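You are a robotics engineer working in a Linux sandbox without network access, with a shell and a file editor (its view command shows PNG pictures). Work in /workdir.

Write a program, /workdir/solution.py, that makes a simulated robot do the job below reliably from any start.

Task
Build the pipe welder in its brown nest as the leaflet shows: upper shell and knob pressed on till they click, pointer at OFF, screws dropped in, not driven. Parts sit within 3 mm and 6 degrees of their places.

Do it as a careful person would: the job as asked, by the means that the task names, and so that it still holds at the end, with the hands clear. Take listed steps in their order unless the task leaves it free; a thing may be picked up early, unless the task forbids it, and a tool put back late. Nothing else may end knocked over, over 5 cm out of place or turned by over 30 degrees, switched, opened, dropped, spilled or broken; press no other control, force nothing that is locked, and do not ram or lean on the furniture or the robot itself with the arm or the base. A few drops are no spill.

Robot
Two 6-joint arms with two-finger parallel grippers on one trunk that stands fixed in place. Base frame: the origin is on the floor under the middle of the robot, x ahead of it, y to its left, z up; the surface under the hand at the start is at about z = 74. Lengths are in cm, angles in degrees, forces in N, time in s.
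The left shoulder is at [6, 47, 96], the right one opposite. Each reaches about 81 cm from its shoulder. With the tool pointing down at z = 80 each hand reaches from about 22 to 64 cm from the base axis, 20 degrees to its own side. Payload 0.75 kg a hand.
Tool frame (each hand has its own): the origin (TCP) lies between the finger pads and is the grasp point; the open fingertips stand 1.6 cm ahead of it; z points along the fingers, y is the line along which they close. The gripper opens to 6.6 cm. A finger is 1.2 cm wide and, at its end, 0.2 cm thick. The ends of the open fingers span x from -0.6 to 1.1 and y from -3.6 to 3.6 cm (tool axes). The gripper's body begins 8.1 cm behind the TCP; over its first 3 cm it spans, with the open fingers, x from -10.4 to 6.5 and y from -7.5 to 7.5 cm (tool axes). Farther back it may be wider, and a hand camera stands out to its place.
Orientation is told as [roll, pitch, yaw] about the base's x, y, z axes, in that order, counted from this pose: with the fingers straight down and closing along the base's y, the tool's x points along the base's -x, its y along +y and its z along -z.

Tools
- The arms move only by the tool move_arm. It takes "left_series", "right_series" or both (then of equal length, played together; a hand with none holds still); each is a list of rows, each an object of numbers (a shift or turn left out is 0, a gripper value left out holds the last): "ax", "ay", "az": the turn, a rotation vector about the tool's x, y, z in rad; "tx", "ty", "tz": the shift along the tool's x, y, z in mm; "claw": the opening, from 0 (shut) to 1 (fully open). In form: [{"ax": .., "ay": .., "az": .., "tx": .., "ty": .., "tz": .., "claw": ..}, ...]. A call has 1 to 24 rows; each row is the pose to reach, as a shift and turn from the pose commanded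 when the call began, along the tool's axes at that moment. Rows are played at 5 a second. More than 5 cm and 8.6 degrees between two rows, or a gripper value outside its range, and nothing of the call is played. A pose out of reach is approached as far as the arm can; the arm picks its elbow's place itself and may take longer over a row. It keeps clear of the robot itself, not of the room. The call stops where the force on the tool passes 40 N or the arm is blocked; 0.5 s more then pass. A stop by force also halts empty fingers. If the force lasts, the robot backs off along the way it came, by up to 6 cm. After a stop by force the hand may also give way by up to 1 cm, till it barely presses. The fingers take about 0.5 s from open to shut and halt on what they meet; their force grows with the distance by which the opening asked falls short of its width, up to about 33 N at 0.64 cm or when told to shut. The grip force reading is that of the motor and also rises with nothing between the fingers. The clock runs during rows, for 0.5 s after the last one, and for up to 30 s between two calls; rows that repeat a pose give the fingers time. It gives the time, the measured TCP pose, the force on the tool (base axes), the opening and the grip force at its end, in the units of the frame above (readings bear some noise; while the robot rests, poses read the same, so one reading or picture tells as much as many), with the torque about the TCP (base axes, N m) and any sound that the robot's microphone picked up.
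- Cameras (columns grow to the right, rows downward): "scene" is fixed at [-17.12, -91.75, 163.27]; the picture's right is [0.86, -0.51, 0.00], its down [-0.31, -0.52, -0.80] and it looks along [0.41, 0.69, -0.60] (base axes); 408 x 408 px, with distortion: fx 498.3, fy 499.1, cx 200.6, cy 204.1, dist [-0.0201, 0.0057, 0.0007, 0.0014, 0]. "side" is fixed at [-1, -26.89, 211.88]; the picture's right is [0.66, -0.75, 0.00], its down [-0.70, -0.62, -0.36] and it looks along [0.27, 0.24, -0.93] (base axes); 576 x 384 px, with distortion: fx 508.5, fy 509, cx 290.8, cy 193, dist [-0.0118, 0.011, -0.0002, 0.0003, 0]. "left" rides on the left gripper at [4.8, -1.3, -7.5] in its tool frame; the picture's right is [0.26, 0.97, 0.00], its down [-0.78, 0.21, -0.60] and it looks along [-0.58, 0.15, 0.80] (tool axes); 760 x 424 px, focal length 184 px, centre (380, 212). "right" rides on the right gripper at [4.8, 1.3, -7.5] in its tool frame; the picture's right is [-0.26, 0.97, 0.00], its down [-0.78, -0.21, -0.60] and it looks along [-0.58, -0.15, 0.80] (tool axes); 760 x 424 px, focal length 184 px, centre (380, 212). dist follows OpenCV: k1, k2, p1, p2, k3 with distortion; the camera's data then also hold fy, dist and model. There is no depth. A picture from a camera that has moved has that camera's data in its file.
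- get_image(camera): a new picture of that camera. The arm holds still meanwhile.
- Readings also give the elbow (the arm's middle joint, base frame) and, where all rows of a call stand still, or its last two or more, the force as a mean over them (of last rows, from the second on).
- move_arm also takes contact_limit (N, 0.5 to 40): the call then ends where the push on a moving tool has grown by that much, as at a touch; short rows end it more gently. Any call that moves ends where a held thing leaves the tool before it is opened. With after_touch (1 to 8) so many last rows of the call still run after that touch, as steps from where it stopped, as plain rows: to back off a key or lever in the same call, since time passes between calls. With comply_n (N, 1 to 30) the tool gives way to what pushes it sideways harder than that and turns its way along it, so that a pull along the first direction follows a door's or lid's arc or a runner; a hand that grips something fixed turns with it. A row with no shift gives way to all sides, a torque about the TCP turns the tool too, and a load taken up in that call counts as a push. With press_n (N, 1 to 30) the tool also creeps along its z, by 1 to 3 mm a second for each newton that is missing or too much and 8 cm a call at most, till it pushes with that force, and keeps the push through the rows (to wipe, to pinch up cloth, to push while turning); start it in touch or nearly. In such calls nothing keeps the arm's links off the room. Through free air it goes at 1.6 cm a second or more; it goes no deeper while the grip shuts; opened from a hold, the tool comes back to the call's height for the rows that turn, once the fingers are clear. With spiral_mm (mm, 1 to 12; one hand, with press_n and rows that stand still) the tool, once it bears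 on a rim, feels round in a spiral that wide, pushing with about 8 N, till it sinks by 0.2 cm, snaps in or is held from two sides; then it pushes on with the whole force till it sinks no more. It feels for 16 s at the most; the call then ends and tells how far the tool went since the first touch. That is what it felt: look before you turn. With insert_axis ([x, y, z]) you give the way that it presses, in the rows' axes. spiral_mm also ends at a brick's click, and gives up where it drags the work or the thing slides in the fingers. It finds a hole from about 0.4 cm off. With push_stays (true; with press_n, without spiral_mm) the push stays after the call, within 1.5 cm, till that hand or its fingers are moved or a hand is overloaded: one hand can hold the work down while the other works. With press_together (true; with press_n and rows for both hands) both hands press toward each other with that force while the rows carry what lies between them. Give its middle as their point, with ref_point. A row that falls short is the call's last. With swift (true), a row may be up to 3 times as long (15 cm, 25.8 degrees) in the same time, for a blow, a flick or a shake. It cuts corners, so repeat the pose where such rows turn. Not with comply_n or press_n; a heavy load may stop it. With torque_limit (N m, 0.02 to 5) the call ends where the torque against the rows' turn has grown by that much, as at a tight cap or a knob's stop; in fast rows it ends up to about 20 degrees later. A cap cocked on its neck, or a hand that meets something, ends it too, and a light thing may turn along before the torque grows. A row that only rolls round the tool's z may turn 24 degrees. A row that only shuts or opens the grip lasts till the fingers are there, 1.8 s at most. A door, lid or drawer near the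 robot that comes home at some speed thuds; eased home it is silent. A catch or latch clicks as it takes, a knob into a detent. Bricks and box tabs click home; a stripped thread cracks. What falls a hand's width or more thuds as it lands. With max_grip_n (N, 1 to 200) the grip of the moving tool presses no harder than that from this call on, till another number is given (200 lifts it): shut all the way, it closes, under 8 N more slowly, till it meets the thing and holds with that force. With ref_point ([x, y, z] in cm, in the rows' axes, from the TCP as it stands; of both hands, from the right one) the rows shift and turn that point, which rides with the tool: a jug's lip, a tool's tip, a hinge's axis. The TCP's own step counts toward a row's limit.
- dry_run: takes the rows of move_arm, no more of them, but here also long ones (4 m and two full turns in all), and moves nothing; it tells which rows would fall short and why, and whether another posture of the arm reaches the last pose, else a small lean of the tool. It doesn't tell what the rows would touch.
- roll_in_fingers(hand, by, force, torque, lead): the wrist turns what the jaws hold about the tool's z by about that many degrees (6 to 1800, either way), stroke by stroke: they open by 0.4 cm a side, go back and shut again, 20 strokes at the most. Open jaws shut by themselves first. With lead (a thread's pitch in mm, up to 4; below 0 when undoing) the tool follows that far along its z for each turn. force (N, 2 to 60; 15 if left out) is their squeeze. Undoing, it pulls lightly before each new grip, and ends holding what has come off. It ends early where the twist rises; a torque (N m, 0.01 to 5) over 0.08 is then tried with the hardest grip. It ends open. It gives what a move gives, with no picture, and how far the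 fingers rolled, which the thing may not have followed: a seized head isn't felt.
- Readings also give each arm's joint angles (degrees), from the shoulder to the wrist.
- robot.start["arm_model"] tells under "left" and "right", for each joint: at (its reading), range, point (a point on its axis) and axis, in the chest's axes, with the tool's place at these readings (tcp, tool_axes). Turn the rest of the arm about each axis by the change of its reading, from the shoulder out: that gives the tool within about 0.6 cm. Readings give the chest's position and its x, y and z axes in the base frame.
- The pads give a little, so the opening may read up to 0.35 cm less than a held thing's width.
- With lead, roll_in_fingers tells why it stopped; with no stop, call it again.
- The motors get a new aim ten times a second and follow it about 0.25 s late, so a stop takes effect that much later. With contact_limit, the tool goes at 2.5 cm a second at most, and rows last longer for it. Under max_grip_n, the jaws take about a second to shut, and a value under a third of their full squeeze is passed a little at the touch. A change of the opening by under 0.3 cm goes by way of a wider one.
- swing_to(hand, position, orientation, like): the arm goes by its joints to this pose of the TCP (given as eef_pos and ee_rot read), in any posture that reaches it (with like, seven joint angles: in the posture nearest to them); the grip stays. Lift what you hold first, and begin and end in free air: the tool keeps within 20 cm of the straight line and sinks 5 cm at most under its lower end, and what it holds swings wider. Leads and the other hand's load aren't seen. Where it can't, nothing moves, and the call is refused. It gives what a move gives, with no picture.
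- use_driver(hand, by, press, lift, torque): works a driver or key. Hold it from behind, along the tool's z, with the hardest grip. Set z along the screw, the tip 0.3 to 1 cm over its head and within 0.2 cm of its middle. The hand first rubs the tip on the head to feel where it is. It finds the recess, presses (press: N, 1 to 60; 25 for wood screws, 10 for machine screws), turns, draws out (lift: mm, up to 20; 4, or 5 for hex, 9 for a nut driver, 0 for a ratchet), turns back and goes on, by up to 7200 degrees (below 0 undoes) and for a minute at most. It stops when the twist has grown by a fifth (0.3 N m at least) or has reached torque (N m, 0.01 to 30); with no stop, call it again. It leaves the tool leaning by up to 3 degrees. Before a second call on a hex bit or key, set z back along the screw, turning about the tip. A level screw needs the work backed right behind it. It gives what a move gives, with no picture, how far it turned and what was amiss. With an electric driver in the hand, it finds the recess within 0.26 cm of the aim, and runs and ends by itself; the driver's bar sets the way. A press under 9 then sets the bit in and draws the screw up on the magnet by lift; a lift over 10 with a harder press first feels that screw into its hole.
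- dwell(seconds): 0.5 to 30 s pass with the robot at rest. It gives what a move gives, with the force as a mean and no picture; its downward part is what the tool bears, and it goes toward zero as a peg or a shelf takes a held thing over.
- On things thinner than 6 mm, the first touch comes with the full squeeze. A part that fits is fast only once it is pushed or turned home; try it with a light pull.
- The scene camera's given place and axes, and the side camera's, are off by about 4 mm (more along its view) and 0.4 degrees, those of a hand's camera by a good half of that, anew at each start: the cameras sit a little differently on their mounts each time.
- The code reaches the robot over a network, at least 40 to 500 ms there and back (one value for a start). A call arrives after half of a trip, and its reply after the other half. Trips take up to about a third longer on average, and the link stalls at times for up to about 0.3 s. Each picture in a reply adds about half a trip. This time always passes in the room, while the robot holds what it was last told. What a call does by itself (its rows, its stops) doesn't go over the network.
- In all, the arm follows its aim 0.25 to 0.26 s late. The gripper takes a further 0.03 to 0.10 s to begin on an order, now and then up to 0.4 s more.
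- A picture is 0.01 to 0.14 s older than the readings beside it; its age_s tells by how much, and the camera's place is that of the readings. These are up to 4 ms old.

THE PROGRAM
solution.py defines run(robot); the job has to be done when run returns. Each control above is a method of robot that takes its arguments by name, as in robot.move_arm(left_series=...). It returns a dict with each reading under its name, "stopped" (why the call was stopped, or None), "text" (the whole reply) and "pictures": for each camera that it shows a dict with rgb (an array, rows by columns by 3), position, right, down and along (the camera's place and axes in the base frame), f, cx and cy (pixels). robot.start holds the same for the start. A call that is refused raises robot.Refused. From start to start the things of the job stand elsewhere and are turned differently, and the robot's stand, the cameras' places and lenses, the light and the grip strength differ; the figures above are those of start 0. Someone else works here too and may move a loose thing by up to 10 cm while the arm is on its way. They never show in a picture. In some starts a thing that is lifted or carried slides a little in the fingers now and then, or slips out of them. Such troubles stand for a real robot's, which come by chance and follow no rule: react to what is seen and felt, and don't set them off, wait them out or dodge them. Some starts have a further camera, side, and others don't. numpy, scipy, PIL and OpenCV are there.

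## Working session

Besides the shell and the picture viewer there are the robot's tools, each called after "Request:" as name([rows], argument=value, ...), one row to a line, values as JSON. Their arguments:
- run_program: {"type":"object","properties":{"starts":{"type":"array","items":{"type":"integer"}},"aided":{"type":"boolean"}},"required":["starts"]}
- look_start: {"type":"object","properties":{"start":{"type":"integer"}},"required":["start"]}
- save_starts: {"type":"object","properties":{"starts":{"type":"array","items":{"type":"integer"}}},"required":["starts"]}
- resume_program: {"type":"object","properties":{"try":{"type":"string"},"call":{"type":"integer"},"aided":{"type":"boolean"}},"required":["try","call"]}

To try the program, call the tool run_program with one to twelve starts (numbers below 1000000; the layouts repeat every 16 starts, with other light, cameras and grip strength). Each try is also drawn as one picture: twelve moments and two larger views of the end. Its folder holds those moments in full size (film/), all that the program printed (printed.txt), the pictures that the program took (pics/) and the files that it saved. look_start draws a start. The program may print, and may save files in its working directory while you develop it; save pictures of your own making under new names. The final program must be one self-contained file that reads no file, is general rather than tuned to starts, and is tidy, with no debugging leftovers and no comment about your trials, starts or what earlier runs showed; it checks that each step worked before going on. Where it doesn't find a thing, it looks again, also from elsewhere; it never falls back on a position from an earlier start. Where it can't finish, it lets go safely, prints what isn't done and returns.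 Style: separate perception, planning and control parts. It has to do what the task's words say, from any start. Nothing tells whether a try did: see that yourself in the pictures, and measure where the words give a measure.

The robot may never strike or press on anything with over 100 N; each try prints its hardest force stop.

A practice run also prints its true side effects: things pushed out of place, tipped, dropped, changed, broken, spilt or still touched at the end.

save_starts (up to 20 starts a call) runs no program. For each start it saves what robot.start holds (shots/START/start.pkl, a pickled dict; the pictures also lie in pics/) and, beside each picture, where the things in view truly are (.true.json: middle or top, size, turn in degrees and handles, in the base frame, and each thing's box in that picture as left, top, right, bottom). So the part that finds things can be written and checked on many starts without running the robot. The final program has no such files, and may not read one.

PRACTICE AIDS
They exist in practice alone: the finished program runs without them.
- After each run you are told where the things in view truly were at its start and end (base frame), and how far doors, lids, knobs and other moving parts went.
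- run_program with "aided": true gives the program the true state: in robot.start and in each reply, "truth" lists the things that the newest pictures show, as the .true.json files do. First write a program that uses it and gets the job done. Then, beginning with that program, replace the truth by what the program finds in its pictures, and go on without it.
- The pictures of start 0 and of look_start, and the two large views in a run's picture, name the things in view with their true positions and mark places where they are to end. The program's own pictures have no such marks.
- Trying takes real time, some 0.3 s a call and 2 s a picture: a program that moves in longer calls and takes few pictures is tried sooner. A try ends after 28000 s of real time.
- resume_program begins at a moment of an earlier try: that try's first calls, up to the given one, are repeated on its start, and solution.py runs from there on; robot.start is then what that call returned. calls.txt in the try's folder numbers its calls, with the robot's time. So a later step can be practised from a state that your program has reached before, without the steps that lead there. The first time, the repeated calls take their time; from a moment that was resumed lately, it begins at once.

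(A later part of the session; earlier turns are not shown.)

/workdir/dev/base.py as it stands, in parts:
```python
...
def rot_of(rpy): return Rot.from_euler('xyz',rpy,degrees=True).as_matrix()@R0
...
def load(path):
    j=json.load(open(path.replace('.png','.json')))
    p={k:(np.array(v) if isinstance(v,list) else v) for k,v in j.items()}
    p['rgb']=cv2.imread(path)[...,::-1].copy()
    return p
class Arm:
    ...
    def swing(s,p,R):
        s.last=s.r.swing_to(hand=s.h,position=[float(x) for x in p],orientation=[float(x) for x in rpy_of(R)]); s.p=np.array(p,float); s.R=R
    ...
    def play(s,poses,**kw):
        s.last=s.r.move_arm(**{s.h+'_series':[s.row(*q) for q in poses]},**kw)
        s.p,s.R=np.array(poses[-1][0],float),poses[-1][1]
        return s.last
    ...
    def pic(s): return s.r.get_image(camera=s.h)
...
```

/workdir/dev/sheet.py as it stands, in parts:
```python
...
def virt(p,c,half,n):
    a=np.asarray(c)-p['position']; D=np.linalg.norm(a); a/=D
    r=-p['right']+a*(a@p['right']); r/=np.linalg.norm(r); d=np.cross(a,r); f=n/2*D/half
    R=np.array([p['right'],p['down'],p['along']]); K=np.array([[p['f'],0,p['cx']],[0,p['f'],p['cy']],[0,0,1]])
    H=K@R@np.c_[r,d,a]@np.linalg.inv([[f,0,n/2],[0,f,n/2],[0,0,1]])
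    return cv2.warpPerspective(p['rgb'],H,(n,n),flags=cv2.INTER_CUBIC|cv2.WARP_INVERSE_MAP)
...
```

View /workdir/v/a.png

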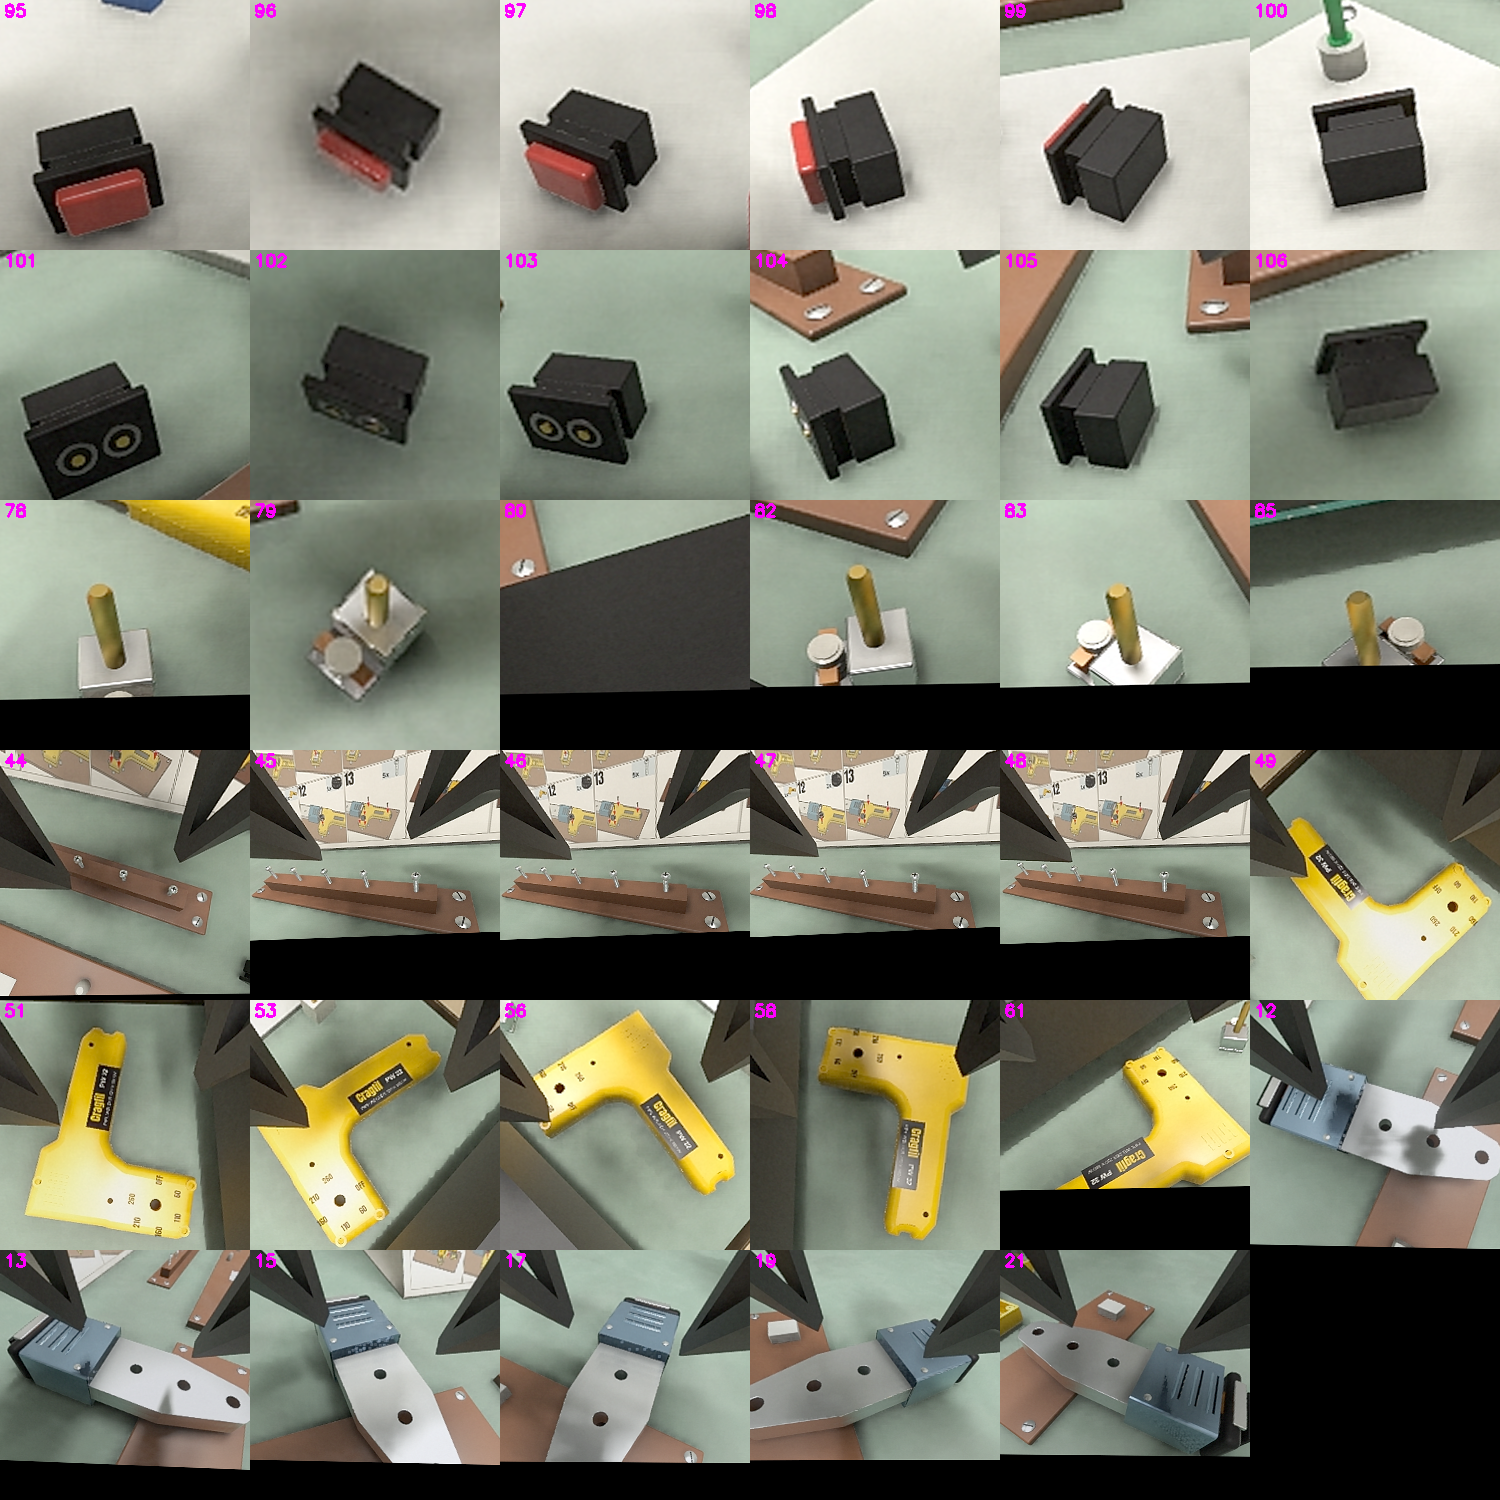

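```bash
cd /workdir; mkdir -p src
cat > src/a_geometry.py <<'EOF'
"""Assembles the pipe welder in its nest, following the leaflet's thirteen steps.

Lengths are in cm and angles in degrees. Poses are 4 x 4 matrices. The file has five parts:
geometry, the shapes of the things, perception, arm control, and planning with the job itself.
"""
import itertools

import cv2
import numpy as np
from scipy.spatial.transform import Rotation

cv2.setNumThreads(1)

# ======================================================================================
# Geometry
# ======================================================================================

UP = np.array([0.0, 0.0, 1.0])


def pose(position=(0, 0, 0), rotation=None):
    matrix = np.eye(4)
    matrix[:3, 3] = position
    if rotation is not None:
        matrix[:3, :3] = rotation
    return matrix


def spin(vector):
    """The rotation matrix of a rotation vector in radians."""
    return cv2.Rodrigues(np.asarray(vector, float))[0]


def spin_vector(rotation):
    """The rotation vector, in radians, of a rotation matrix."""
    return Rotation.from_matrix(rotation[:3, :3]).as_rotvec()


def turn(axis, degrees):
    """The pose that turns about the axis 'x', 'y' or 'z', or about a given direction."""
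    direction = np.eye(3)["xyz".index(axis)] if isinstance(axis, str) else unit(axis)
    return pose(rotation=spin(direction * np.radians(degrees)))


def flat_pose(x, y, z, yaw=0.0):
    return pose((x, y, z)) @ turn("z", yaw)


def inverse(matrix):
    rotation = matrix[:3, :3].T
    return pose(-rotation @ matrix[:3, 3], rotation)


def apply(matrix, points):
    return np.asarray(points, float) @ matrix[:3, :3].T + matrix[:3, 3]


def unit(vectors):
    vectors = np.asarray(vectors, float)
    return vectors / np.maximum(np.linalg.norm(vectors, axis=-1, keepdims=True), 1e-12)


def length(vector):
    return float(np.linalg.norm(vector))


def nearest_rotation(matrix):
    left, _, right = np.linalg.svd(matrix)
    return left @ right


def angle_between(first, second):
    """The angle of the turn from one pose to another."""
    cosine = (np.trace(first[:3, :3].T @ second[:3, :3]) - 1) / 2
    return float(np.degrees(np.arccos(np.clip(cosine, -1, 1))))


def yaw_of(matrix):
    return float(np.degrees(np.arctan2(matrix[1, 0] - matrix[0, 1], matrix[0, 0] + matrix[1, 1])))


def lean_of(matrix):
    """The angle between a pose's z axis and the vertical."""
    return float(np.degrees(np.arccos(np.clip(matrix[2, 2], -1, 1))))


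def wrap(degrees, period=360.0):
    return (degrees + period / 2) % period - period / 2


def nudged(matrix, step):
    """A pose shifted by step[:3] and turned about its own origin by step[3:] (outer axes)."""
    return pose(matrix[:3, 3] + step[:3], spin(step[3:]) @ matrix[:3, :3])


def difference(first, second):
    """The step that nudges the first pose into the second."""
    return np.r_[second[:3, 3] - first[:3, 3], spin_vector(second[:3, :3] @ first[:3, :3].T)]


def shifted(matrix, shift):
    return pose(matrix[:3, 3] + shift, matrix[:3, :3])


def blend(first, second, share):
    return nudged(first, difference(first, second) * share)


def circle(x, y, radius, count=16):
    angles = np.arange(count) * 2 * np.pi / count
    return np.c_[x + radius * np.cos(angles), y + radius * np.sin(angles)]


def rectangle(x0, x1, y0, y1, corner=0.0):
    if not corner:
        return np.array([[x0, y0], [x1, y0], [x1, y1], [x0, y1]], float)
    centres = rectangle(x0 + corner, x1 - corner, y0 + corner, y1 - corner)
    angles = np.radians(180 + 90 * np.arange(4)[:, None] + np.linspace(0, 90, 4))
    return (centres[:, None] + corner * np.stack([np.cos(angles), np.sin(angles)], -1)).reshape(-1, 2)


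def cross2(a, b):
    return a[..., 0] * b[..., 1] - a[..., 1] * b[..., 0]


def inset(outline, distance):
    """A counter-clockwise outline moved inward by a distance."""
    ahead = unit(np.roll(outline, -1, 0) - outline)[:, ::-1] * [-1, 1]
    behind = np.roll(ahead, 1, 0)
    return outline + distance * (ahead + behind) / (1 + np.sum(ahead * behind, 1))[:, None]


def convex_pieces(outline):
    """Splits a counter-clockwise outline into triangles and convex quadrilaterals (as indices)."""
    left = list(range(len(outline)))
    pieces = []
    while len(left) > 2:
        for size, first in itertools.product((4, 3), range(len(left))):
            ear = [left[(first + k) % len(left)] for k in range(min(size, len(left)))]
            corners = outline[ear]
            sides = np.roll(corners, -1, 0) - corners
            others = outline[[k for k in left if k not in ear]]
            if (cross2(sides, np.roll(sides, -1, 0)) > -1e-9).all() and \
                    not (cross2(sides, others[:, None] - corners) > -1e-9).all(1).any():
                break
        pieces.append(ear + ear[-1:] * (4 - len(ear)))
        left = [k for k in left if k not in ear[1:-1]]
    return pieces


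class Solid:
    """Coloured flat faces, and the lines on them that may show as edges in a picture."""

    def __init__(self, faces, colours, lines):
        self.faces = np.asarray(faces, float).reshape(-1, 4, 3)
        self.colours = np.broadcast_to(np.asarray(colours, float), (len(self.faces), 3))
        self.lines = np.asarray(lines, float).reshape(-1, 2, 3)
        self.normals = unit(np.cross(self.faces[:, 2] - self.faces[:, 0], self.faces[:, 3] - self.faces[:, 1]))

    def __add__(self, other):
        return join([self, other])

    def moved(self, matrix):
        return Solid(apply(matrix, self.faces), self.colours, apply(matrix, self.lines))

    def at(self, x=0.0, y=0.0, z=0.0):
        return self.moved(pose((x, y, z)))

    def corners(self):
        return self.faces.reshape(-1, 3)


def join(solids):
    return Solid(np.concatenate([s.faces for s in solids]), np.concatenate([s.colours for s in solids]),
                 np.concatenate([s.lines for s in solids]))


def loft(layers, colour, caps=True):
    """The solid through a stack of (outline, height) layers, listed from its foot up its outside."""
    rings = np.array([np.c_[outline, np.broadcast_to(z, len(outline))] for outline, z in layers])
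    ahead = np.roll(rings, -1, 1)
    faces = [np.stack([rings[:-1], ahead[:-1], ahead[1:], rings[1:]], 2).reshape(-1, 4, 3)]
    lines = [np.stack([rings, ahead], 2).reshape(-1, 2, 3), np.stack([rings[:-1], rings[1:]], 2).reshape(-1, 2, 3)]
    if caps:
        pieces = np.array(convex_pieces(rings[-1, :, :2]))
        faces += [rings[-1][pieces], rings[0][pieces[:, ::-1]]]
    return Solid(np.concatenate(faces), colour, np.concatenate(lines))


def prism(outline, z0, z1, colour):
    return loft([(outline, z0), (outline, z1)], colour)


def block(x0, x1, y0, y1, z0, z1, colour, corner=0.0):
    return prism(rectangle(x0, x1, y0, y1, corner), z0, z1, colour)


def lathe(profile, colour, count=16):
    """The round solid with a profile of (radius, height) points."""
    return loft([(circle(0, 0, radius, count), z) for radius, z in profile], colour)


def fence(outer, inner, z0, z1, colour):
    return loft([(outer, z0), (outer, z1), (inner, z1), (inner, z0)], colour, caps=False)


def decal(outline, z, colour):
    ring = np.c_[outline, np.full(len(outline), z + 0.004)]
    return Solid(ring[np.array(convex_pieces(outline))], colour, np.stack([ring, np.roll(ring, -1, 0)], 1))
EOF
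cat > src/c_vision.py <<'EOF'
# ======================================================================================
# Perception: pictures, and fitting shapes to them
# ======================================================================================


class View:
    """A picture and the pose of its camera (x to the right, y down, z along the view)."""

    def __init__(self, picture, camera=None):
        self.rgb = picture["rgb"]
        self.focal = np.array([picture["f"], picture.get("fy", picture["f"])], float)
        self.centre = np.array([picture["cx"], picture["cy"]], float) - PIXEL_ORIGIN
        axes = nearest_rotation(np.array([picture["right"], picture["down"], picture["along"]]).T)
        self.camera = pose(picture["position"], axes) if camera is None else camera
        self.size = np.array(self.rgb.shape[1::-1])
        self.hidden = np.zeros(self.rgb.shape[:2], np.uint8)
        self.gain = np.ones(3)
        self._smooth = None

    @property
    def eye(self):
        return self.camera[:3, 3]

    def local(self, points):
        return (np.asarray(points, float) - self.eye) @ self.camera[:3, :3]

    def project(self, points):
        local = self.local(points)
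        return local[..., :2] / np.maximum(local[..., 2:], 0.3) * self.focal + self.centre

    def rays(self, pixels):
        """Directions through pixels, scaled to unit depth."""
        flat = (np.asarray(pixels, float) - self.centre) / self.focal
        return flat @ self.camera[:3, :2].T + self.camera[:3, 2]

    def on_level(self, pixels, z):
        rays = self.rays(pixels)
        return self.eye + rays * ((z - self.eye[2]) / np.minimum(rays[..., 2], -1e-3))[..., None]

    def usable(self, pixels, margin=2):
        """Which pixels lie in the picture and aren't covered by the fingers."""
        inside = ((pixels >= margin) & (pixels <= self.size - 1 - margin)).all(-1)
        whole = np.clip(np.rint(pixels), 0, self.size - 1).astype(int)
        return inside & (self.hidden[whole[..., 1], whole[..., 0]] == 0)

    def colours(self, pixels):
        if self._smooth is None:
            self._smooth = cv2.GaussianBlur(self.rgb.astype(np.float32), (0, 0), 0.6)
        flat = pixels.reshape(-1, 2).astype(np.float32)
        padded = np.zeros((-(-max(len(flat), 1) // 256) * 256, 2), np.float32)
        padded[:len(flat)] = flat
        found = cv2.remap(self._smooth, padded.reshape(-1, 256, 2), None, cv2.INTER_LINEAR,
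                          borderMode=cv2.BORDER_REPLICATE)
        return found.reshape(-1, 3)[:len(flat)].reshape(pixels.shape[:-1] + (3,)) / self.gain


PIXEL_ORIGIN = 0.5


def cast(solid, eye, rays):
    """For each ray from the eye, the first face of a solid that it meets (or -1) and how far along."""
    corners = solid.faces - eye
    levels = np.einsum("fk,fk->f", corners[:, 0], solid.normals)
    front = np.flatnonzero(levels < -1e-9)
    faces, depths = np.full(len(rays), -1), np.full(len(rays), np.inf)
    if not len(front) or not len(rays):
        return faces, depths
    corners = corners[front]
    walls = np.cross(np.roll(corners, -1, 1), corners).astype(np.float32)
    rays32 = rays.astype(np.float32)
    inside = rays32 @ walls[:, 0].T >= 0
    for side in (1, 2, 3):
        inside &= rays32 @ walls[:, side].T >= 0
    ray, face = np.nonzero(inside)
    face = front[face]
    depth = levels[face] / np.minimum(np.einsum("nk,nk->n", rays[ray], solid.normals[face]), -1e-9)
    order = np.argsort(-depth)
    faces[ray[order]], depths[ray[order]] = face[order], depth[order]
    return faces, depths


def shaded(solid, faces):
    """The colours of faces as lit from above."""
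    return solid.colours[faces] * (0.7 + 0.3 * solid.normals[faces, 2:])


class Outline:
    """Points on the edges of a solid that show in a view, with the contrast expected across each."""

    def __init__(self, view, solid, place, others=None, spacing=3.0):
        lines = apply(place, solid.lines)
        ends = view.project(lines)
        ahead = (view.local(lines)[..., 2] > 1.0).all(1)
        spans = np.minimum(np.linalg.norm(ends[:, 1] - ends[:, 0], axis=1), 900) * ahead / spacing
        marks = np.r_[0, np.cumsum(spans)]
        stops = np.arange(0.5, marks[-1])
        line = np.searchsorted(marks, stops) - 1
        share = np.clip((stops - marks[line]) / spans[line], 0.1 / (1 + spans[line]), 1 - 0.1 / (1 + spans[line]))
        points = lines[line, 0] + (lines[line, 1] - lines[line, 0]) * share[:, None]
        pixels = view.project(points)
        keep = view.usable(pixels)
        line, share, points, pixels = line[keep], share[keep], points[keep], pixels[keep]
        normals = unit(ends[line, 1] - ends[line, 0])[:, ::-1] * [1, -1]

        world = solid.moved(place) if others is None else solid.moved(place) + others
        sides = pixels + np.array([-0.03, 0.03])[:, None, None] * normals
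        faces, depths = (a.reshape(2, -1) for a in cast(world, view.eye, view.rays(sides.reshape(-1, 2))))
        depth = view.local(points)[:, 2]
        own = (faces >= 0) & (faces < len(solid.faces)) & (np.abs(depths - depth) < 0.06 + 0.002 * depth)
        depths = np.minimum(depths, 1e3)
        step = np.abs(depths[0] - depths[1]) > 0.12
        crease = np.einsum("nk,nk->n", *world.normals[faces]) < 0.8
        painted = np.abs(world.colours[faces[0]] - world.colours[faces[1]]).max(1) > 1
        keep = own.any(0) & (depths.min(0) > depth - 0.06 - 0.002 * depth) & (step | crease | painted)
        shades = shaded(world, faces) * np.where(step & ~painted & (depths > depths[::-1]), 0.8, 1.0)[..., None]

        self.line, self.share = line[keep], share[keep]
        self.points = apply(inverse(place), points[keep])
        self.normals = normals[keep]
        self.shades = shades[:, keep]
        self.open = faces[:, keep] < 0
        self.rim = ((faces < 0) | (faces >= len(solid.faces))).any(0)[keep]
        self.painted = painted[keep]

    def __len__(self):
        return len(self.points)

    def slopes(self, view, place, offsets):
        """How strongly the picture changes as expected across each point, at offsets along its normal."""
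        pixels = view.project(apply(place, self.points))
        along = self.normals[:, ::-1] * [1, -1]
        grid = pixels[:, None] + self.normals[:, None] * np.r_[offsets[0] - 0.5, offsets + 0.5][:, None]
        profile = sum(view.colours(grid + k * along[:, None]) for k in (-1, 0, 1)) / 3
        change = np.diff(profile, axis=1)
        contrast = self.shades[1] - self.shades[0]
        known = ~self.open.any(0) & (np.linalg.norm(contrast, axis=1) > 8)
        directed = np.einsum("nok,nk->no", change, unit(contrast))
        plain = np.linalg.norm(change, axis=2)
        slopes = np.where(known[:, None], np.maximum(directed, 0.3 * plain), plain)
        usable = view.usable(grid, 0)
        return pixels, slopes * (usable[:, 1:] & usable[:, :-1])

    def matches(self, view, place, reach):
        """Up to three edges in the picture near each point: their places along its normal, and strengths."""
        offsets = np.arange(-reach - 1.0, reach + 1.5)
        pixels, slopes = self.slopes(view, place, offsets)
        before, middle, after = slopes[:, :-2], slopes[:, 1:-1], slopes[:, 2:]
        peaks = np.where((middle >= before) & (middle > after) & (before > 0) & (after > 0), middle, 0)
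        finer = offsets[1:-1] + 0.5 * (after - before) / np.maximum(2 * middle - before - after, 1e-6)
        best = np.argsort(-peaks, axis=1)[:, :3]
        strengths = np.take_along_axis(peaks, best, 1)
        places = np.clip(np.take_along_axis(finer, best, 1), -reach - 1, reach + 1)
        return np.einsum("nk,nk->n", pixels, self.normals)[:, None] + places, strengths


def pick_matches(levels, places, strengths, tolerance):
    """For each point, the miss to its likeliest edge and the weight that this deserves."""
    misses = places - levels[:, None]
    worth = strengths ** 2 / (strengths ** 2 + WEAK_EDGE ** 2)
    worth = worth * np.sqrt(strengths / np.maximum(strengths.max(1, keepdims=True), 1e-6))
    weights = worth / (1 + (misses / tolerance) ** 2) ** 2
    best = weights.argmax(1)[:, None]
    return np.take_along_axis(misses, best, 1)[:, 0], np.take_along_axis(weights, best, 1)[:, 0]


WEAK_EDGE = 7.0
EDGE_NOISE = 1.2


def level_gradients(view, points, normals, pivot):
    """How the pixels of points move along their normals when their body is nudged about a pivot."""
    local = view.local(points)
    scaled = normals * view.focal / local[:, 2:]
    by_shift = np.c_[scaled, -np.einsum("nk,nk->n", scaled, local[:, :2] / local[:, 2:])] @ view.camera[:3, :3].T
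    return np.c_[by_shift, np.cross(points - pivot, by_shift)]


def belief(shift, turning, axes=None):
    """The information matrix of a pose known to within a shift and a turn (one value or three each)."""
    spreads = np.r_[np.broadcast_to(shift, 3), np.radians(np.broadcast_to(turning, 3))]
    frame = np.kron(np.eye(2), np.eye(3) if axes is None else axes[:3, :3])
    return frame @ np.diag(spreads ** -2.0) @ frame.T


class Fit:
    """A solid's pose as fitted to a view. support is the share of its edges that the picture bears out."""

    def __init__(self, view, solid, start, prior, others=None, reaches=(5, 3, 2), spacing=3.0, expected=None):
        expected = start if expected is None else expected
        self.place, self.information, self.support, self.count = start, prior, 0.0, 0
        for number, reach in enumerate(reaches):
            if number == 0 or reaches[number - 1] > 3:
                self.outline = outline = Outline(view, solid, self.place, others, spacing)
            if len(outline) < 6:
                return
            places, strengths = outline.matches(view, self.place, reach)
            for tolerance in np.geomspace(reach, max(0.8, reach / 3), 5):
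                points = apply(self.place, outline.points)
                levels = np.einsum("nk,nk->n", view.project(points), outline.normals)
                misses, weights = pick_matches(levels, places, strengths, tolerance)
                gradients = level_gradients(view, points, outline.normals, self.place[:3, 3])
                weighted = gradients.T * weights / EDGE_NOISE ** 2
                self.information = weighted @ gradients + prior
                pull = weighted @ misses + prior @ difference(self.place, expected)
                self.place = nudged(self.place, np.linalg.solve(self.information, pull))
        self.misses, self.weights = misses, weights
        self.support, self.count = float(weights.mean()), len(outline)


def slide(view, solid, place, reach, others=None, spacing=4.0):
    """Shifts a pose across the view, by up to reach pixels, to where its edges match the picture best."""
    outline = Outline(view, solid, place, others, spacing)
    if len(outline) < 6:
        return place, 0.0
    span = int(reach * 1.42) + 2
    _, slopes = outline.slopes(view, place, np.arange(-span, span + 0.5))
    worth = slopes ** 2 / (slopes ** 2 + (2 * WEAK_EDGE) ** 2)
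    worth = cv2.blur(cv2.dilate(worth.astype(np.float32), np.ones((1, 3))), (3, 1))
    steps = np.arange(-reach, reach + 0.5, 1.5)
    shifts = np.stack(np.meshgrid(steps, steps), -1).reshape(-1, 2)
    columns = np.rint(outline.normals @ shifts.T).astype(int) + span
    scores = np.take_along_axis(worth, columns, 1).mean(0)
    middle = apply(place, outline.points).mean(0)
    pixel = view.project(middle)
    old, new = unit(view.rays(np.array([pixel, pixel + shifts[scores.argmax()]])))
    return shifted(place, (new - old) * length(middle - view.eye)), float(scores.max())
EOF
cat > dev/lib.py <<'EOF'
"""exec all src modules into one namespace"""
import os
os.environ.setdefault('OPENBLAS_NUM_THREADS','1')
import glob,pickle,sys,time,json
for _f in sorted(glob.glob('/workdir/src/*.py')): exec(compile(open(_f).read(),_f,'exec'),globals())
np.set_printoptions(precision=3,suppress=True,linewidth=200)
def tile(ims,w):
    ims=list(ims)
    while len(ims)%w: ims.append(ims[0]*0)
    return np.vstack([np.hstack(ims[i:i+w]) for i in range(0,len(ims),w)])
def label(im,t,y=16): return cv2.putText(np.ascontiguousarray(im),str(t),(4,y),0,.5,(255,0,255),1,cv2.LINE_AA)
def save(im,f='a'): cv2.imwrite(f'/workdir/v/{f}.png',np.ascontiguousarray(im[...,::-1]))
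def Kmat(v): return np.array([[v.focal[0],0,v.centre[0]],[0,v.focal[1],v.centre[1]],[0,0,1]])
def ortho(v,frame,x0,x1,y0,y1,z,S,grid=True):
    """plane z of frame; image right = +x, up = +y"""
    o=apply(frame,[x0,y1,z]); H=Kmat(v)@v.camera[:3,:3].T@np.c_[frame[:3,0]/S,-frame[:3,1]/S,o-v.eye]
    im=cv2.warpPerspective(v.rgb,H,(int((x1-x0)*S),int((y1-y0)*S)),flags=cv2.INTER_CUBIC|cv2.WARP_INVERSE_MAP)
    return gridded(im,x0,x1,y0,y1,S) if grid else im
def gridded(im,x0,x1,y0,y1,S):
    im=np.ascontiguousarray(im)
    for x in range(int(np.ceil(x0)),int(x1)+1):
        cv2.putText(im,str(x),(int((x-x0)*S)-5,12),0,.4,(255,0,255),1)
        for y in range(int(np.ceil(y0)),int(y1)+1): cv2.drawMarker(im,(int(round((x-x0)*S)),int(round((y1-y)*S))),(0,0,255),0,5)
    for y in range(int(np.ceil(y0)),int(y1)+1): cv2.putText(im,str(y),(0,int((y1-y)*S)+4),0,.4,(255,0,255),1)
    return im
def crop(v,c,half,n,pts=(),gamma=1.0):
    """virtual camera aimed at c; pts = list of (world points, colour)"""
    a=np.asarray(c)-v.eye; D=length(a); a=a/D; r=unit(-v.camera[:3,0]+a*(a@v.camera[:3,0])); d=np.cross(a,r); f=n/2*D/half
    K=np.array([[f,0,n/2],[0,f,n/2],[0,0,1]]); B=np.c_[r,d,a]
    im=cv2.warpPerspective(v.rgb,Kmat(v)@v.camera[:3,:3].T@B@np.linalg.inv(K),(n,n),flags=cv2.INTER_CUBIC|cv2.WARP_INVERSE_MAP)
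    if gamma!=1: im=(255*(im/255.)**gamma).astype(np.uint8)
    for P,col in pts:
        if not len(P): continue
        u=(np.asarray(P)-v.eye)@B@K.T; u=u[:,:2]/u[:,2:]
        for x,y in u:
            if 0<=x<n and 0<=y<n: cv2.circle(im,(int(x*16),int(y*16)),12,col,-1,cv2.LINE_AA,4)
    return im
def edgepts(v,solid,place,others=None,spacing=1.5): return apply(place,Outline(v,solid,place,others,spacing).points)
def overlay(v,items,s=2):
    im=cv2.resize(v.rgb,None,fx=s,fy=s,interpolation=cv2.INTER_CUBIC)
    for P,col in items:
        if len(P):
            for x,y in (v.project(P)+.5)*s-.5:
                if abs(x)<5000 and abs(y)<5000: cv2.circle(im,(int(x*16),int(y*16)),10,col,-1,cv2.LINE_AA,4)
    return im[::-1,::-1].copy()
EOF
cat > dev/o1.py <<'EOF'
from lib import *
m,T,shots=pickle.load(open('/workdir/runs/011_start9/scan.pkl','rb'))
idx=[i for i,s in enumerate(shots) if s[0].startswith('nest')]
print([(i,shots[i][0],shots[i][1]) for i in idx])
save(tile([label(shots[i][2]['rgb'][::-1,::-1],i) for i in idx[::4]][:6],2))
EOF
cd dev; python3 o1.py
```

```text
[(22, 'nest2', 'right'), (23, 'nest2', 'right'), (24, 'nest2', 'right'), (25, 'nest2', 'right'), (26, 'nest2', 'right'), (27, 'nest2', 'right'), (28, 'nest2', 'right'), (29, 'nest2', 'right'), (30, 'nest2', 'right'), (31, 'nest2', 'right'), (32, 'nest2', 'right'), (33, 'nest2', 'right'), (34, 'nest2', 'right'), (35, 'nest2', 'right'), (36, 'nest', 'right'), (37, 'nest', 'right'), (38, 'nest', 'right'), (39, 'nest', 'right'), (40, 'nest', 'right'), (41, 'nest', 'right'), (42, 'nest', 'right'), (43, 'nest', 'right')]
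```

View /workdir/v/a.png

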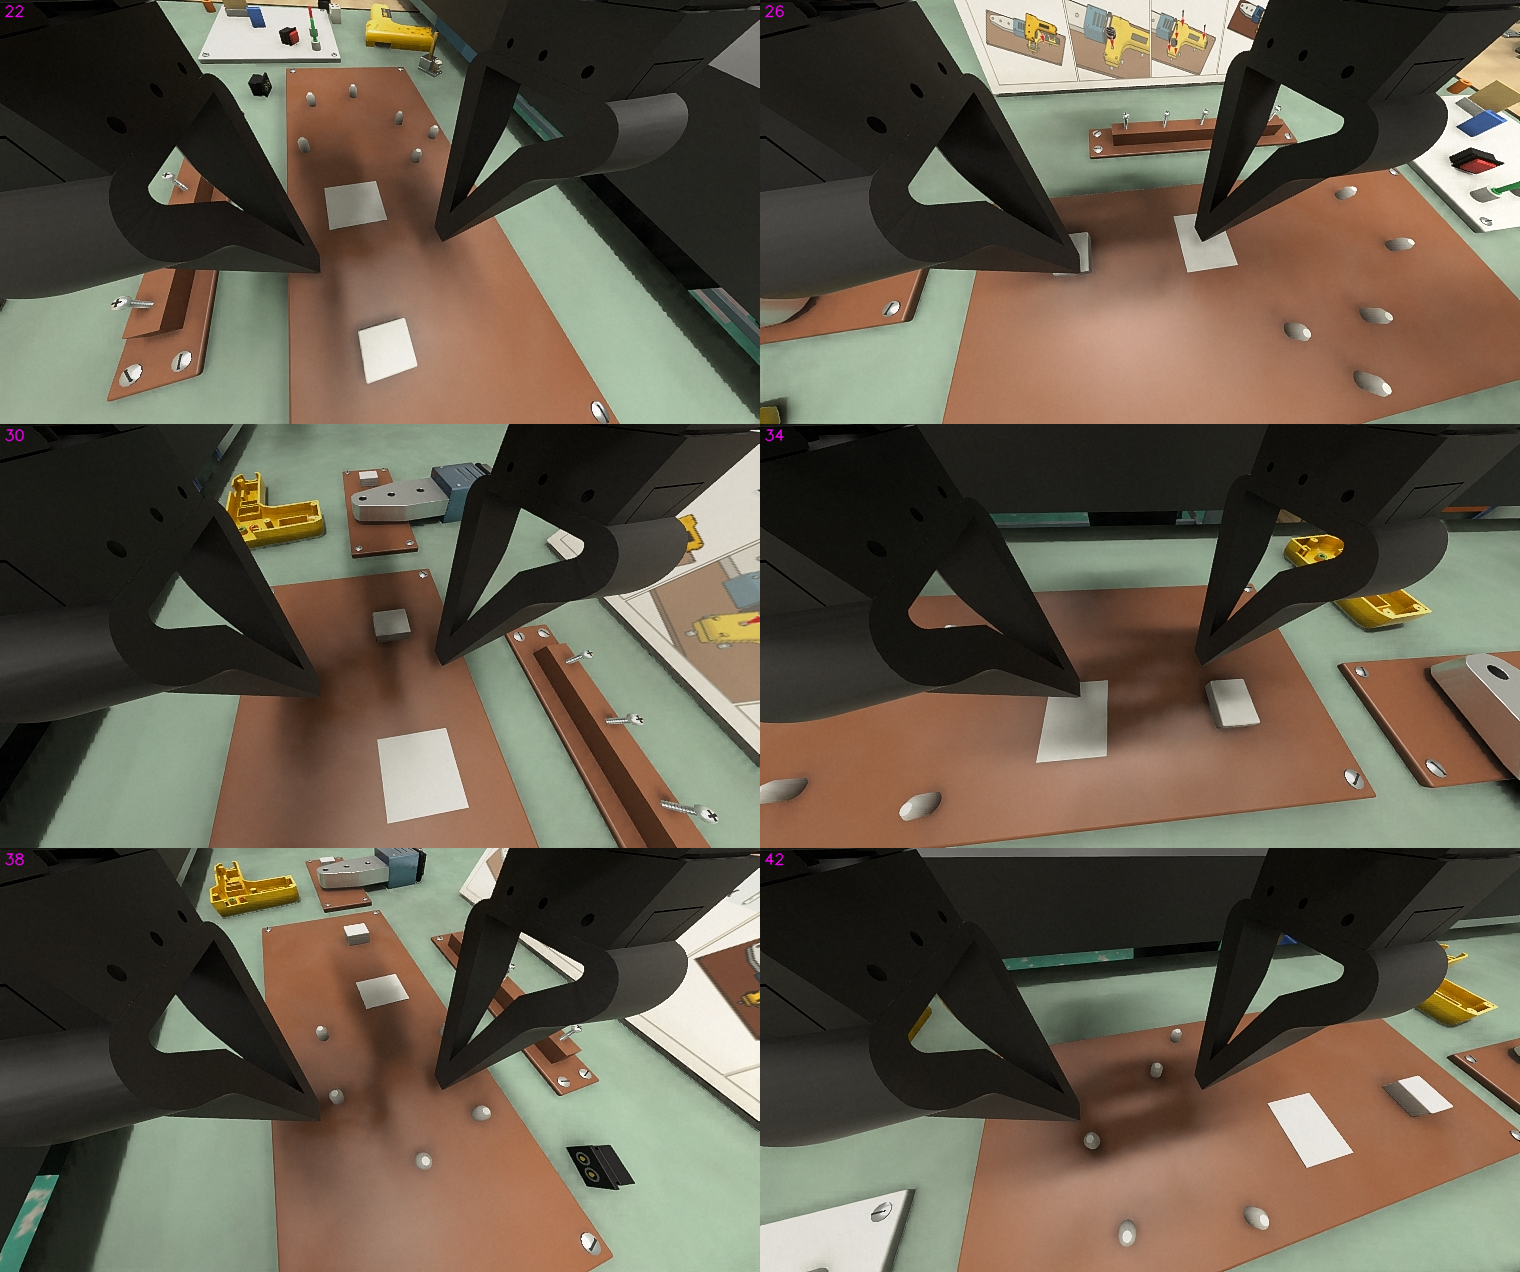

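```bash
cd /workdir/dev; cat >> lib.py <<'EOF'
def truth(s):
    T={}
    for f in glob.glob(f'/workdir/shots/{s%16}/pics/*.true.json'):
        for t in json.load(open(f))['things']: T[t['name']]=t
    return T
def goff(s): return np.array(truth(s)['mica shield']['centre'])-[58.4,-33,76]
def startof(s): return pickle.load(open(f'/workdir/shots/{s}/start.pkl','rb'))
EOF
cat > o2.py <<'EOF'
from lib import *
ims=[]
F=flat_pose(0,0,0,-90)  # right = -y, up = +x
for s in range(16):
    v=View(startof(s)['pictures']['side'])
    ims.append(ortho(v,pose(goff(s))@F,-42,42,32,64,74.6,18,False).astype(np.float32))
ref=np.median(ims,0).astype(np.float32)
for it in range(2):
    out=[]
    for im in ims:
        f=lambda a: np.clip(a[...,0]-a[...,1]+20,0,60)+np.clip(a.min(2)-150,0,40)
        try:
            _,W=cv2.findTransformECC(f(ref),f(im),np.eye(2,3,dtype=np.float32),cv2.MOTION_EUCLIDEAN,(3,50,1e-5),None,9)
            out.append(cv2.warpAffine(im,W,im.shape[1::-1],flags=cv2.WARP_INVERSE_MAP|cv2.INTER_LINEAR))
        except cv2.error: pass
    ref=np.percentile(out,60,axis=0).astype(np.float32)
im=ref.astype(np.uint8).copy()
for x in range(-40,42,5):
    cv2.putText(im,str(-x),((x+42)*18-8,12),0,.45,(255,0,255),1)
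    for y in range(35,64,5): cv2.drawMarker(im,((x+42)*18,(64-y)*18),(0,0,255),0,7); cv2.putText(im,str(y),(0,(64-y)*18+4),0,.45,(255,0,255),1)
save(im)
EOF
python3 o2.py
```

```text
(no output)
```

View /workdir/v/a.png

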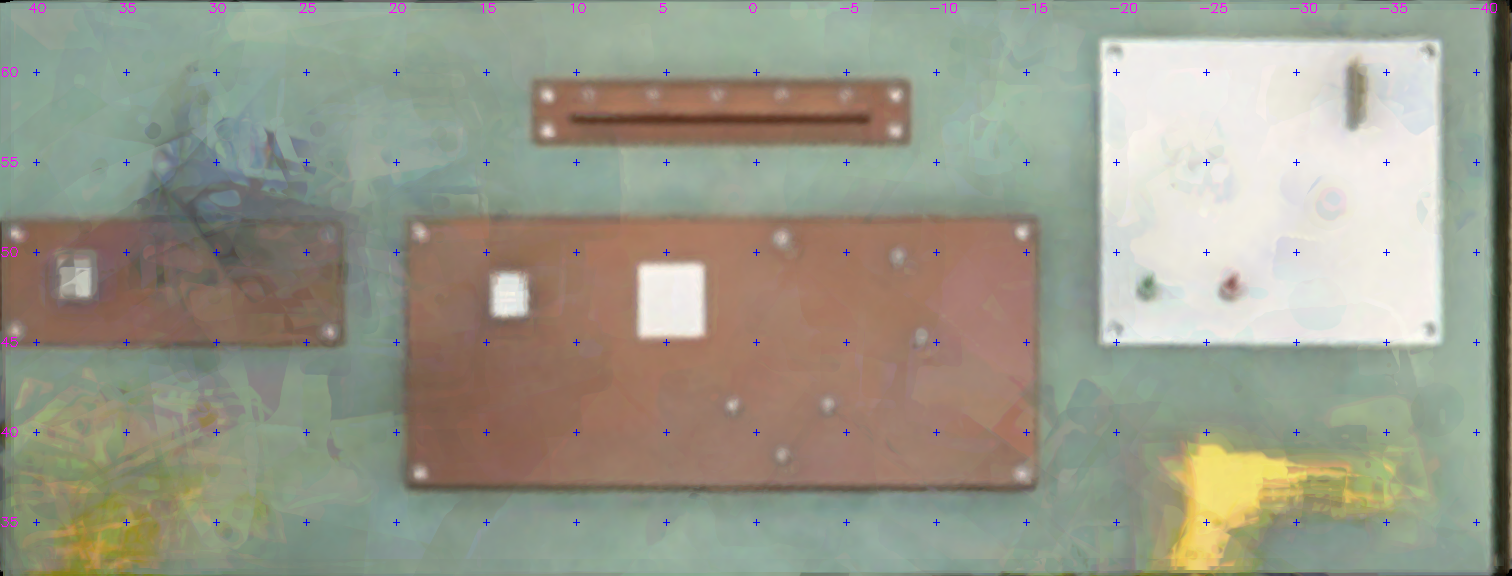

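```bash
cd /workdir
cat > src/e_kinematics.py <<'EOF'
# ======================================================================================
# Control: the arms
# ======================================================================================

DOWN = np.diag([-1.0, 1.0, -1.0, 1.0])


def about_y(angle):
    c, s = np.cos(angle), np.sin(angle)
    return np.array([[c, 0, s], [0, 1, 0], [-s, 0, c]])


def about_z(angle):
    c, s = np.cos(angle), np.sin(angle)
    return np.array([[c, -s, 0], [s, c, 0], [0, 0, 1]])


class Chain:
    """An arm's kinematics. Joints, in degrees: waist, shoulder, elbow, forearm roll, wrist, spin."""

    def __init__(self, model, chest):
        points = np.array(model["point"]) + np.round(chest)
        self.shoulder = points[1]
        upper = points[3] - points[1]
        self.upper, self.fore = length(upper), length(points[5] - points[3])
        self.hand = length(np.array(model["tcp"]) + np.round(chest) - points[5])
        self.crook = np.arctan2(length(upper[:2]), upper[2]) - np.radians(model["at"][1])
        self.limits = np.array(model["range"])[[0, 1, 3, 4, 5, 6]]

    def frames(self, joints):
        """The tool's pose, and a point on and the direction of each joint's axis."""
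        q = np.radians(joints)
        waist = about_z(q[0])
        elbow = self.shoulder + self.upper * (waist @ about_y(q[1] + self.crook))[:, 2]
        fore = waist @ about_y(q[1] + q[2])
        wrist = elbow + self.fore * fore[:, 2]
        rolled = fore @ about_z(q[3])
        tool = rolled @ about_y(q[4]) @ about_z(q[5])
        points = np.array([self.shoulder, self.shoulder, elbow, wrist, wrist, wrist])
        axes = np.array([UP, waist[:, 1], waist[:, 1], fore[:, 2], rolled[:, 1], tool[:, 2]])
        return pose(wrist + self.hand * tool[:, 2], tool), points, axes

    def forward(self, joints):
        return self.frames(joints)[0]

    def jacobian(self, joints):
        """The tool's shift (cm) and turn (rad) for one degree of each joint."""
        tool, points, axes = self.frames(joints)
        return np.radians(np.vstack([np.cross(axes, tool[:3, 3] - points).T, axes.T]))

    def stretch(self, tool):
        """How much nearer than its full reach the wrist stays to the shoulder."""
        return self.upper + self.fore - length(tool[:3, 3] - self.hand * tool[:3, 2] - self.shoulder)

    def solve(self, tool):
        """The joints that give a pose; for a pose out of reach, those of the stretched arm."""
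        wrist = tool[:3, 3] - self.hand * tool[:3, 2] - self.shoulder
        cosine = (wrist @ wrist - self.upper ** 2 - self.fore ** 2) / (2 * self.upper * self.fore)
        bend = np.arccos(np.clip(cosine, -1, 1))
        waist = np.arctan2(wrist[1], wrist[0])
        upper = np.arctan2(length(wrist[:2]), wrist[2]) - np.arctan2(
            self.fore * np.sin(bend), self.upper + self.fore * np.cos(bend))
        rest = (about_z(waist) @ about_y(upper + bend)).T @ tool[:3, :3]
        return np.degrees([waist, upper - self.crook, bend + self.crook, np.arctan2(rest[1, 2], rest[0, 2]),
                           np.arccos(np.clip(rest[2, 2], -1, 1)), np.arctan2(rest[2, 1], -rest[2, 0])])

    def reaches(self, tool, spare=0.8):
        """Whether a pose lies well inside the arm's range."""
        joints = self.solve(tool)
        return bool(self.stretch(tool) > spare and (joints > self.limits[:, 0] + 10).all()
                    and (joints < self.limits[:, 1] - 10).all() and joints[4] > 15 and abs(joints[3]) < 100)

    def bearing(self, point):
        return float(np.degrees(np.arctan2(point[1] - self.shoulder[1], point[0] - self.shoulder[0])))
EOF
cat > solution.py <<'EOF'
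import sys; sys.path.insert(0,'/workdir/dev')
from lib import *
from base import Arm as A0
def run(robot):
    s=int(os.getcwd().split('start')[-1]); g=goff(s); rng=np.random.default_rng(s)
    A={h:A0(robot,h) for h in ('left','right')}; C={h:Chain(robot.start['arm_model'][h],robot.start['chest position']) for h in A}
    park={'left':flat_pose(28,45,100,-5)@DOWN,'right':flat_pose(28,-45,100,5)@DOWN}
    for h in A: A[h].swing(park[h][:3,3],park[h][:3,:3])
    shots=[]
    def goto(h,T,claw):
        a=A[h]; c=C[h]; q0=c.solve(pose(a.p,a.R)); q1=c.solve(T); n=int(max(1,np.ceil(abs(q1-q0).max()/4.),np.ceil(length(T[:3,3]-a.p)/3),np.ceil(angle_between(T,pose(a.p,a.R))/6)))
        P=[c.forward(q0+(q1-q0)*k/n) for k in range(1,n+1)]; P=[(p[:3,3],p[:3,:3],claw) for p in P]; P+=P[-1:]*3
        for i in range(0,len(P),24): a.play(P[i:i+24])
        return q0,q1
    def shot(tag,h,T,claw):
        q0,q1=goto(h,T,claw); r=A[h].pic()
        shots.append((tag,h,r['pictures'][h],{k:v for k,v in A[h].last.items() if k not in('pictures','truth')},q0,q1))
    for h,pts in (('right',[(31,-29),(43,-29),(55,-29),(68,-29),(68,-7),(55,-5),(43,-4),(31,-4)]),('left',[(31,38),(45,38),(58,32),(58,12),(45,18),(31,16)])):
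        c=C[h]
        for x,y in pts:
            P=g+[x,y,74.5]; az=c.bearing(P)
            for pitch in range(0,60,3):
                R=turn('z',az*.5)@DOWN; R=turn('z',az)@turn('y',-pitch)@turn('z',-az)@R
                T=shifted(R,P-apply(R,[4.8-25*np.sin(np.radians(8)),0,-7.5+25*np.cos(np.radians(8))]))
                if c.reaches(T,2): break
            shot('survey',h,T,1.)
        k=0
        while k<10:
            P=g+[rng.uniform(34,52),rng.uniform(-25,5) if h=='right' else rng.uniform(-5,28),rng.uniform(84,88)]; az=c.bearing(P)
            T=pose(P)@turn('z',az)@turn('y',-rng.uniform(-12,30))@turn('x',rng.uniform(-12,12))@turn('z',rng.uniform(-120,120))@DOWN
            if c.reaches(T,1.5) and abs(c.solve(T)[5]-c.solve(pose(A[h].p,A[h].R))[5])<110: shot('cal',h,T,[0,.15,.3,.5,.75][k%5]); k+=1
        goto(h,park[h],1.)
    pickle.dump((robot.start['arm_model'],shots),open('data.pkl','wb'))
EOF
python3 - <<'EOF'
import sys; sys.path.insert(0,'/workdir/dev')
from lib import *
import base
for s in (0,1):
  st=startof(s)
  for h in ('left','right'):
    c=Chain(st['arm_model'][h],st['chest position']); T=pose(st[h+'_eef_pos'],base.rot_of(st[h+'_ee_rot']))
    print(c.upper,c.fore,c.hand,np.degrees(c.crook),c.solve(T),st[h+'_joint angles'],abs(c.forward(c.solve(T))-T).max())
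    v=View(st['pictures'][h]); M=inverse(T)@v.camera; print(M[:3].ravel())
EOF
```

```text
30.582611072307092 29.998703305309714 19.97266882517206 11.2276045769677 [-42.619  15.288  81.268   0.113  84.358 -42.427] [42.6, 15.3, 0.0, 81.3, -0.1, 84.4, 42.4] 1.0658141036401503e-14
[ 0.257 -0.776 -0.576  4.725  0.966  0.207  0.152 -1.203  0.001 -0.596  0.803 -7.606]
30.59116375687594 29.994162765444884 19.972388440043932 11.227830267386894 [59.956 10.08  72.854 -0.058 97.959 59.745] [59.9, 10.1, 0.0, 72.8, 0.0, 98.0, 59.7] 7.105427357601002e-15
[-0.255 -0.777 -0.576  4.807  0.967 -0.204 -0.153  1.233  0.001 -0.596  0.803 -7.435]
30.582768023839833 30.00474295840576 19.972826540076895 11.233243907798805 [-53.619  24.295  67.691  -0.003  89.015 -53.315] [53.6, 24.3, 0.0, 67.7, 0.0, 89.0, 53.3] 1.4210854715202004e-14
[ 0.257 -0.775 -0.578  4.693  0.966  0.207  0.153 -1.308  0.001 -0.598  0.802 -7.62 ]
30.582194165886794 30.002973186002748 19.97246604703585 11.229001657983739 [30.983  6.533 85.232  0.066 89.127 30.779] [31.0, 6.6, 0.0, 85.2, 0.1, 89.1, 30.7] 3.552713678800501e-15
[-0.256 -0.775 -0.578  4.769  0.967 -0.206 -0.152  1.275 -0.001 -0.597  0.802 -7.403]
```

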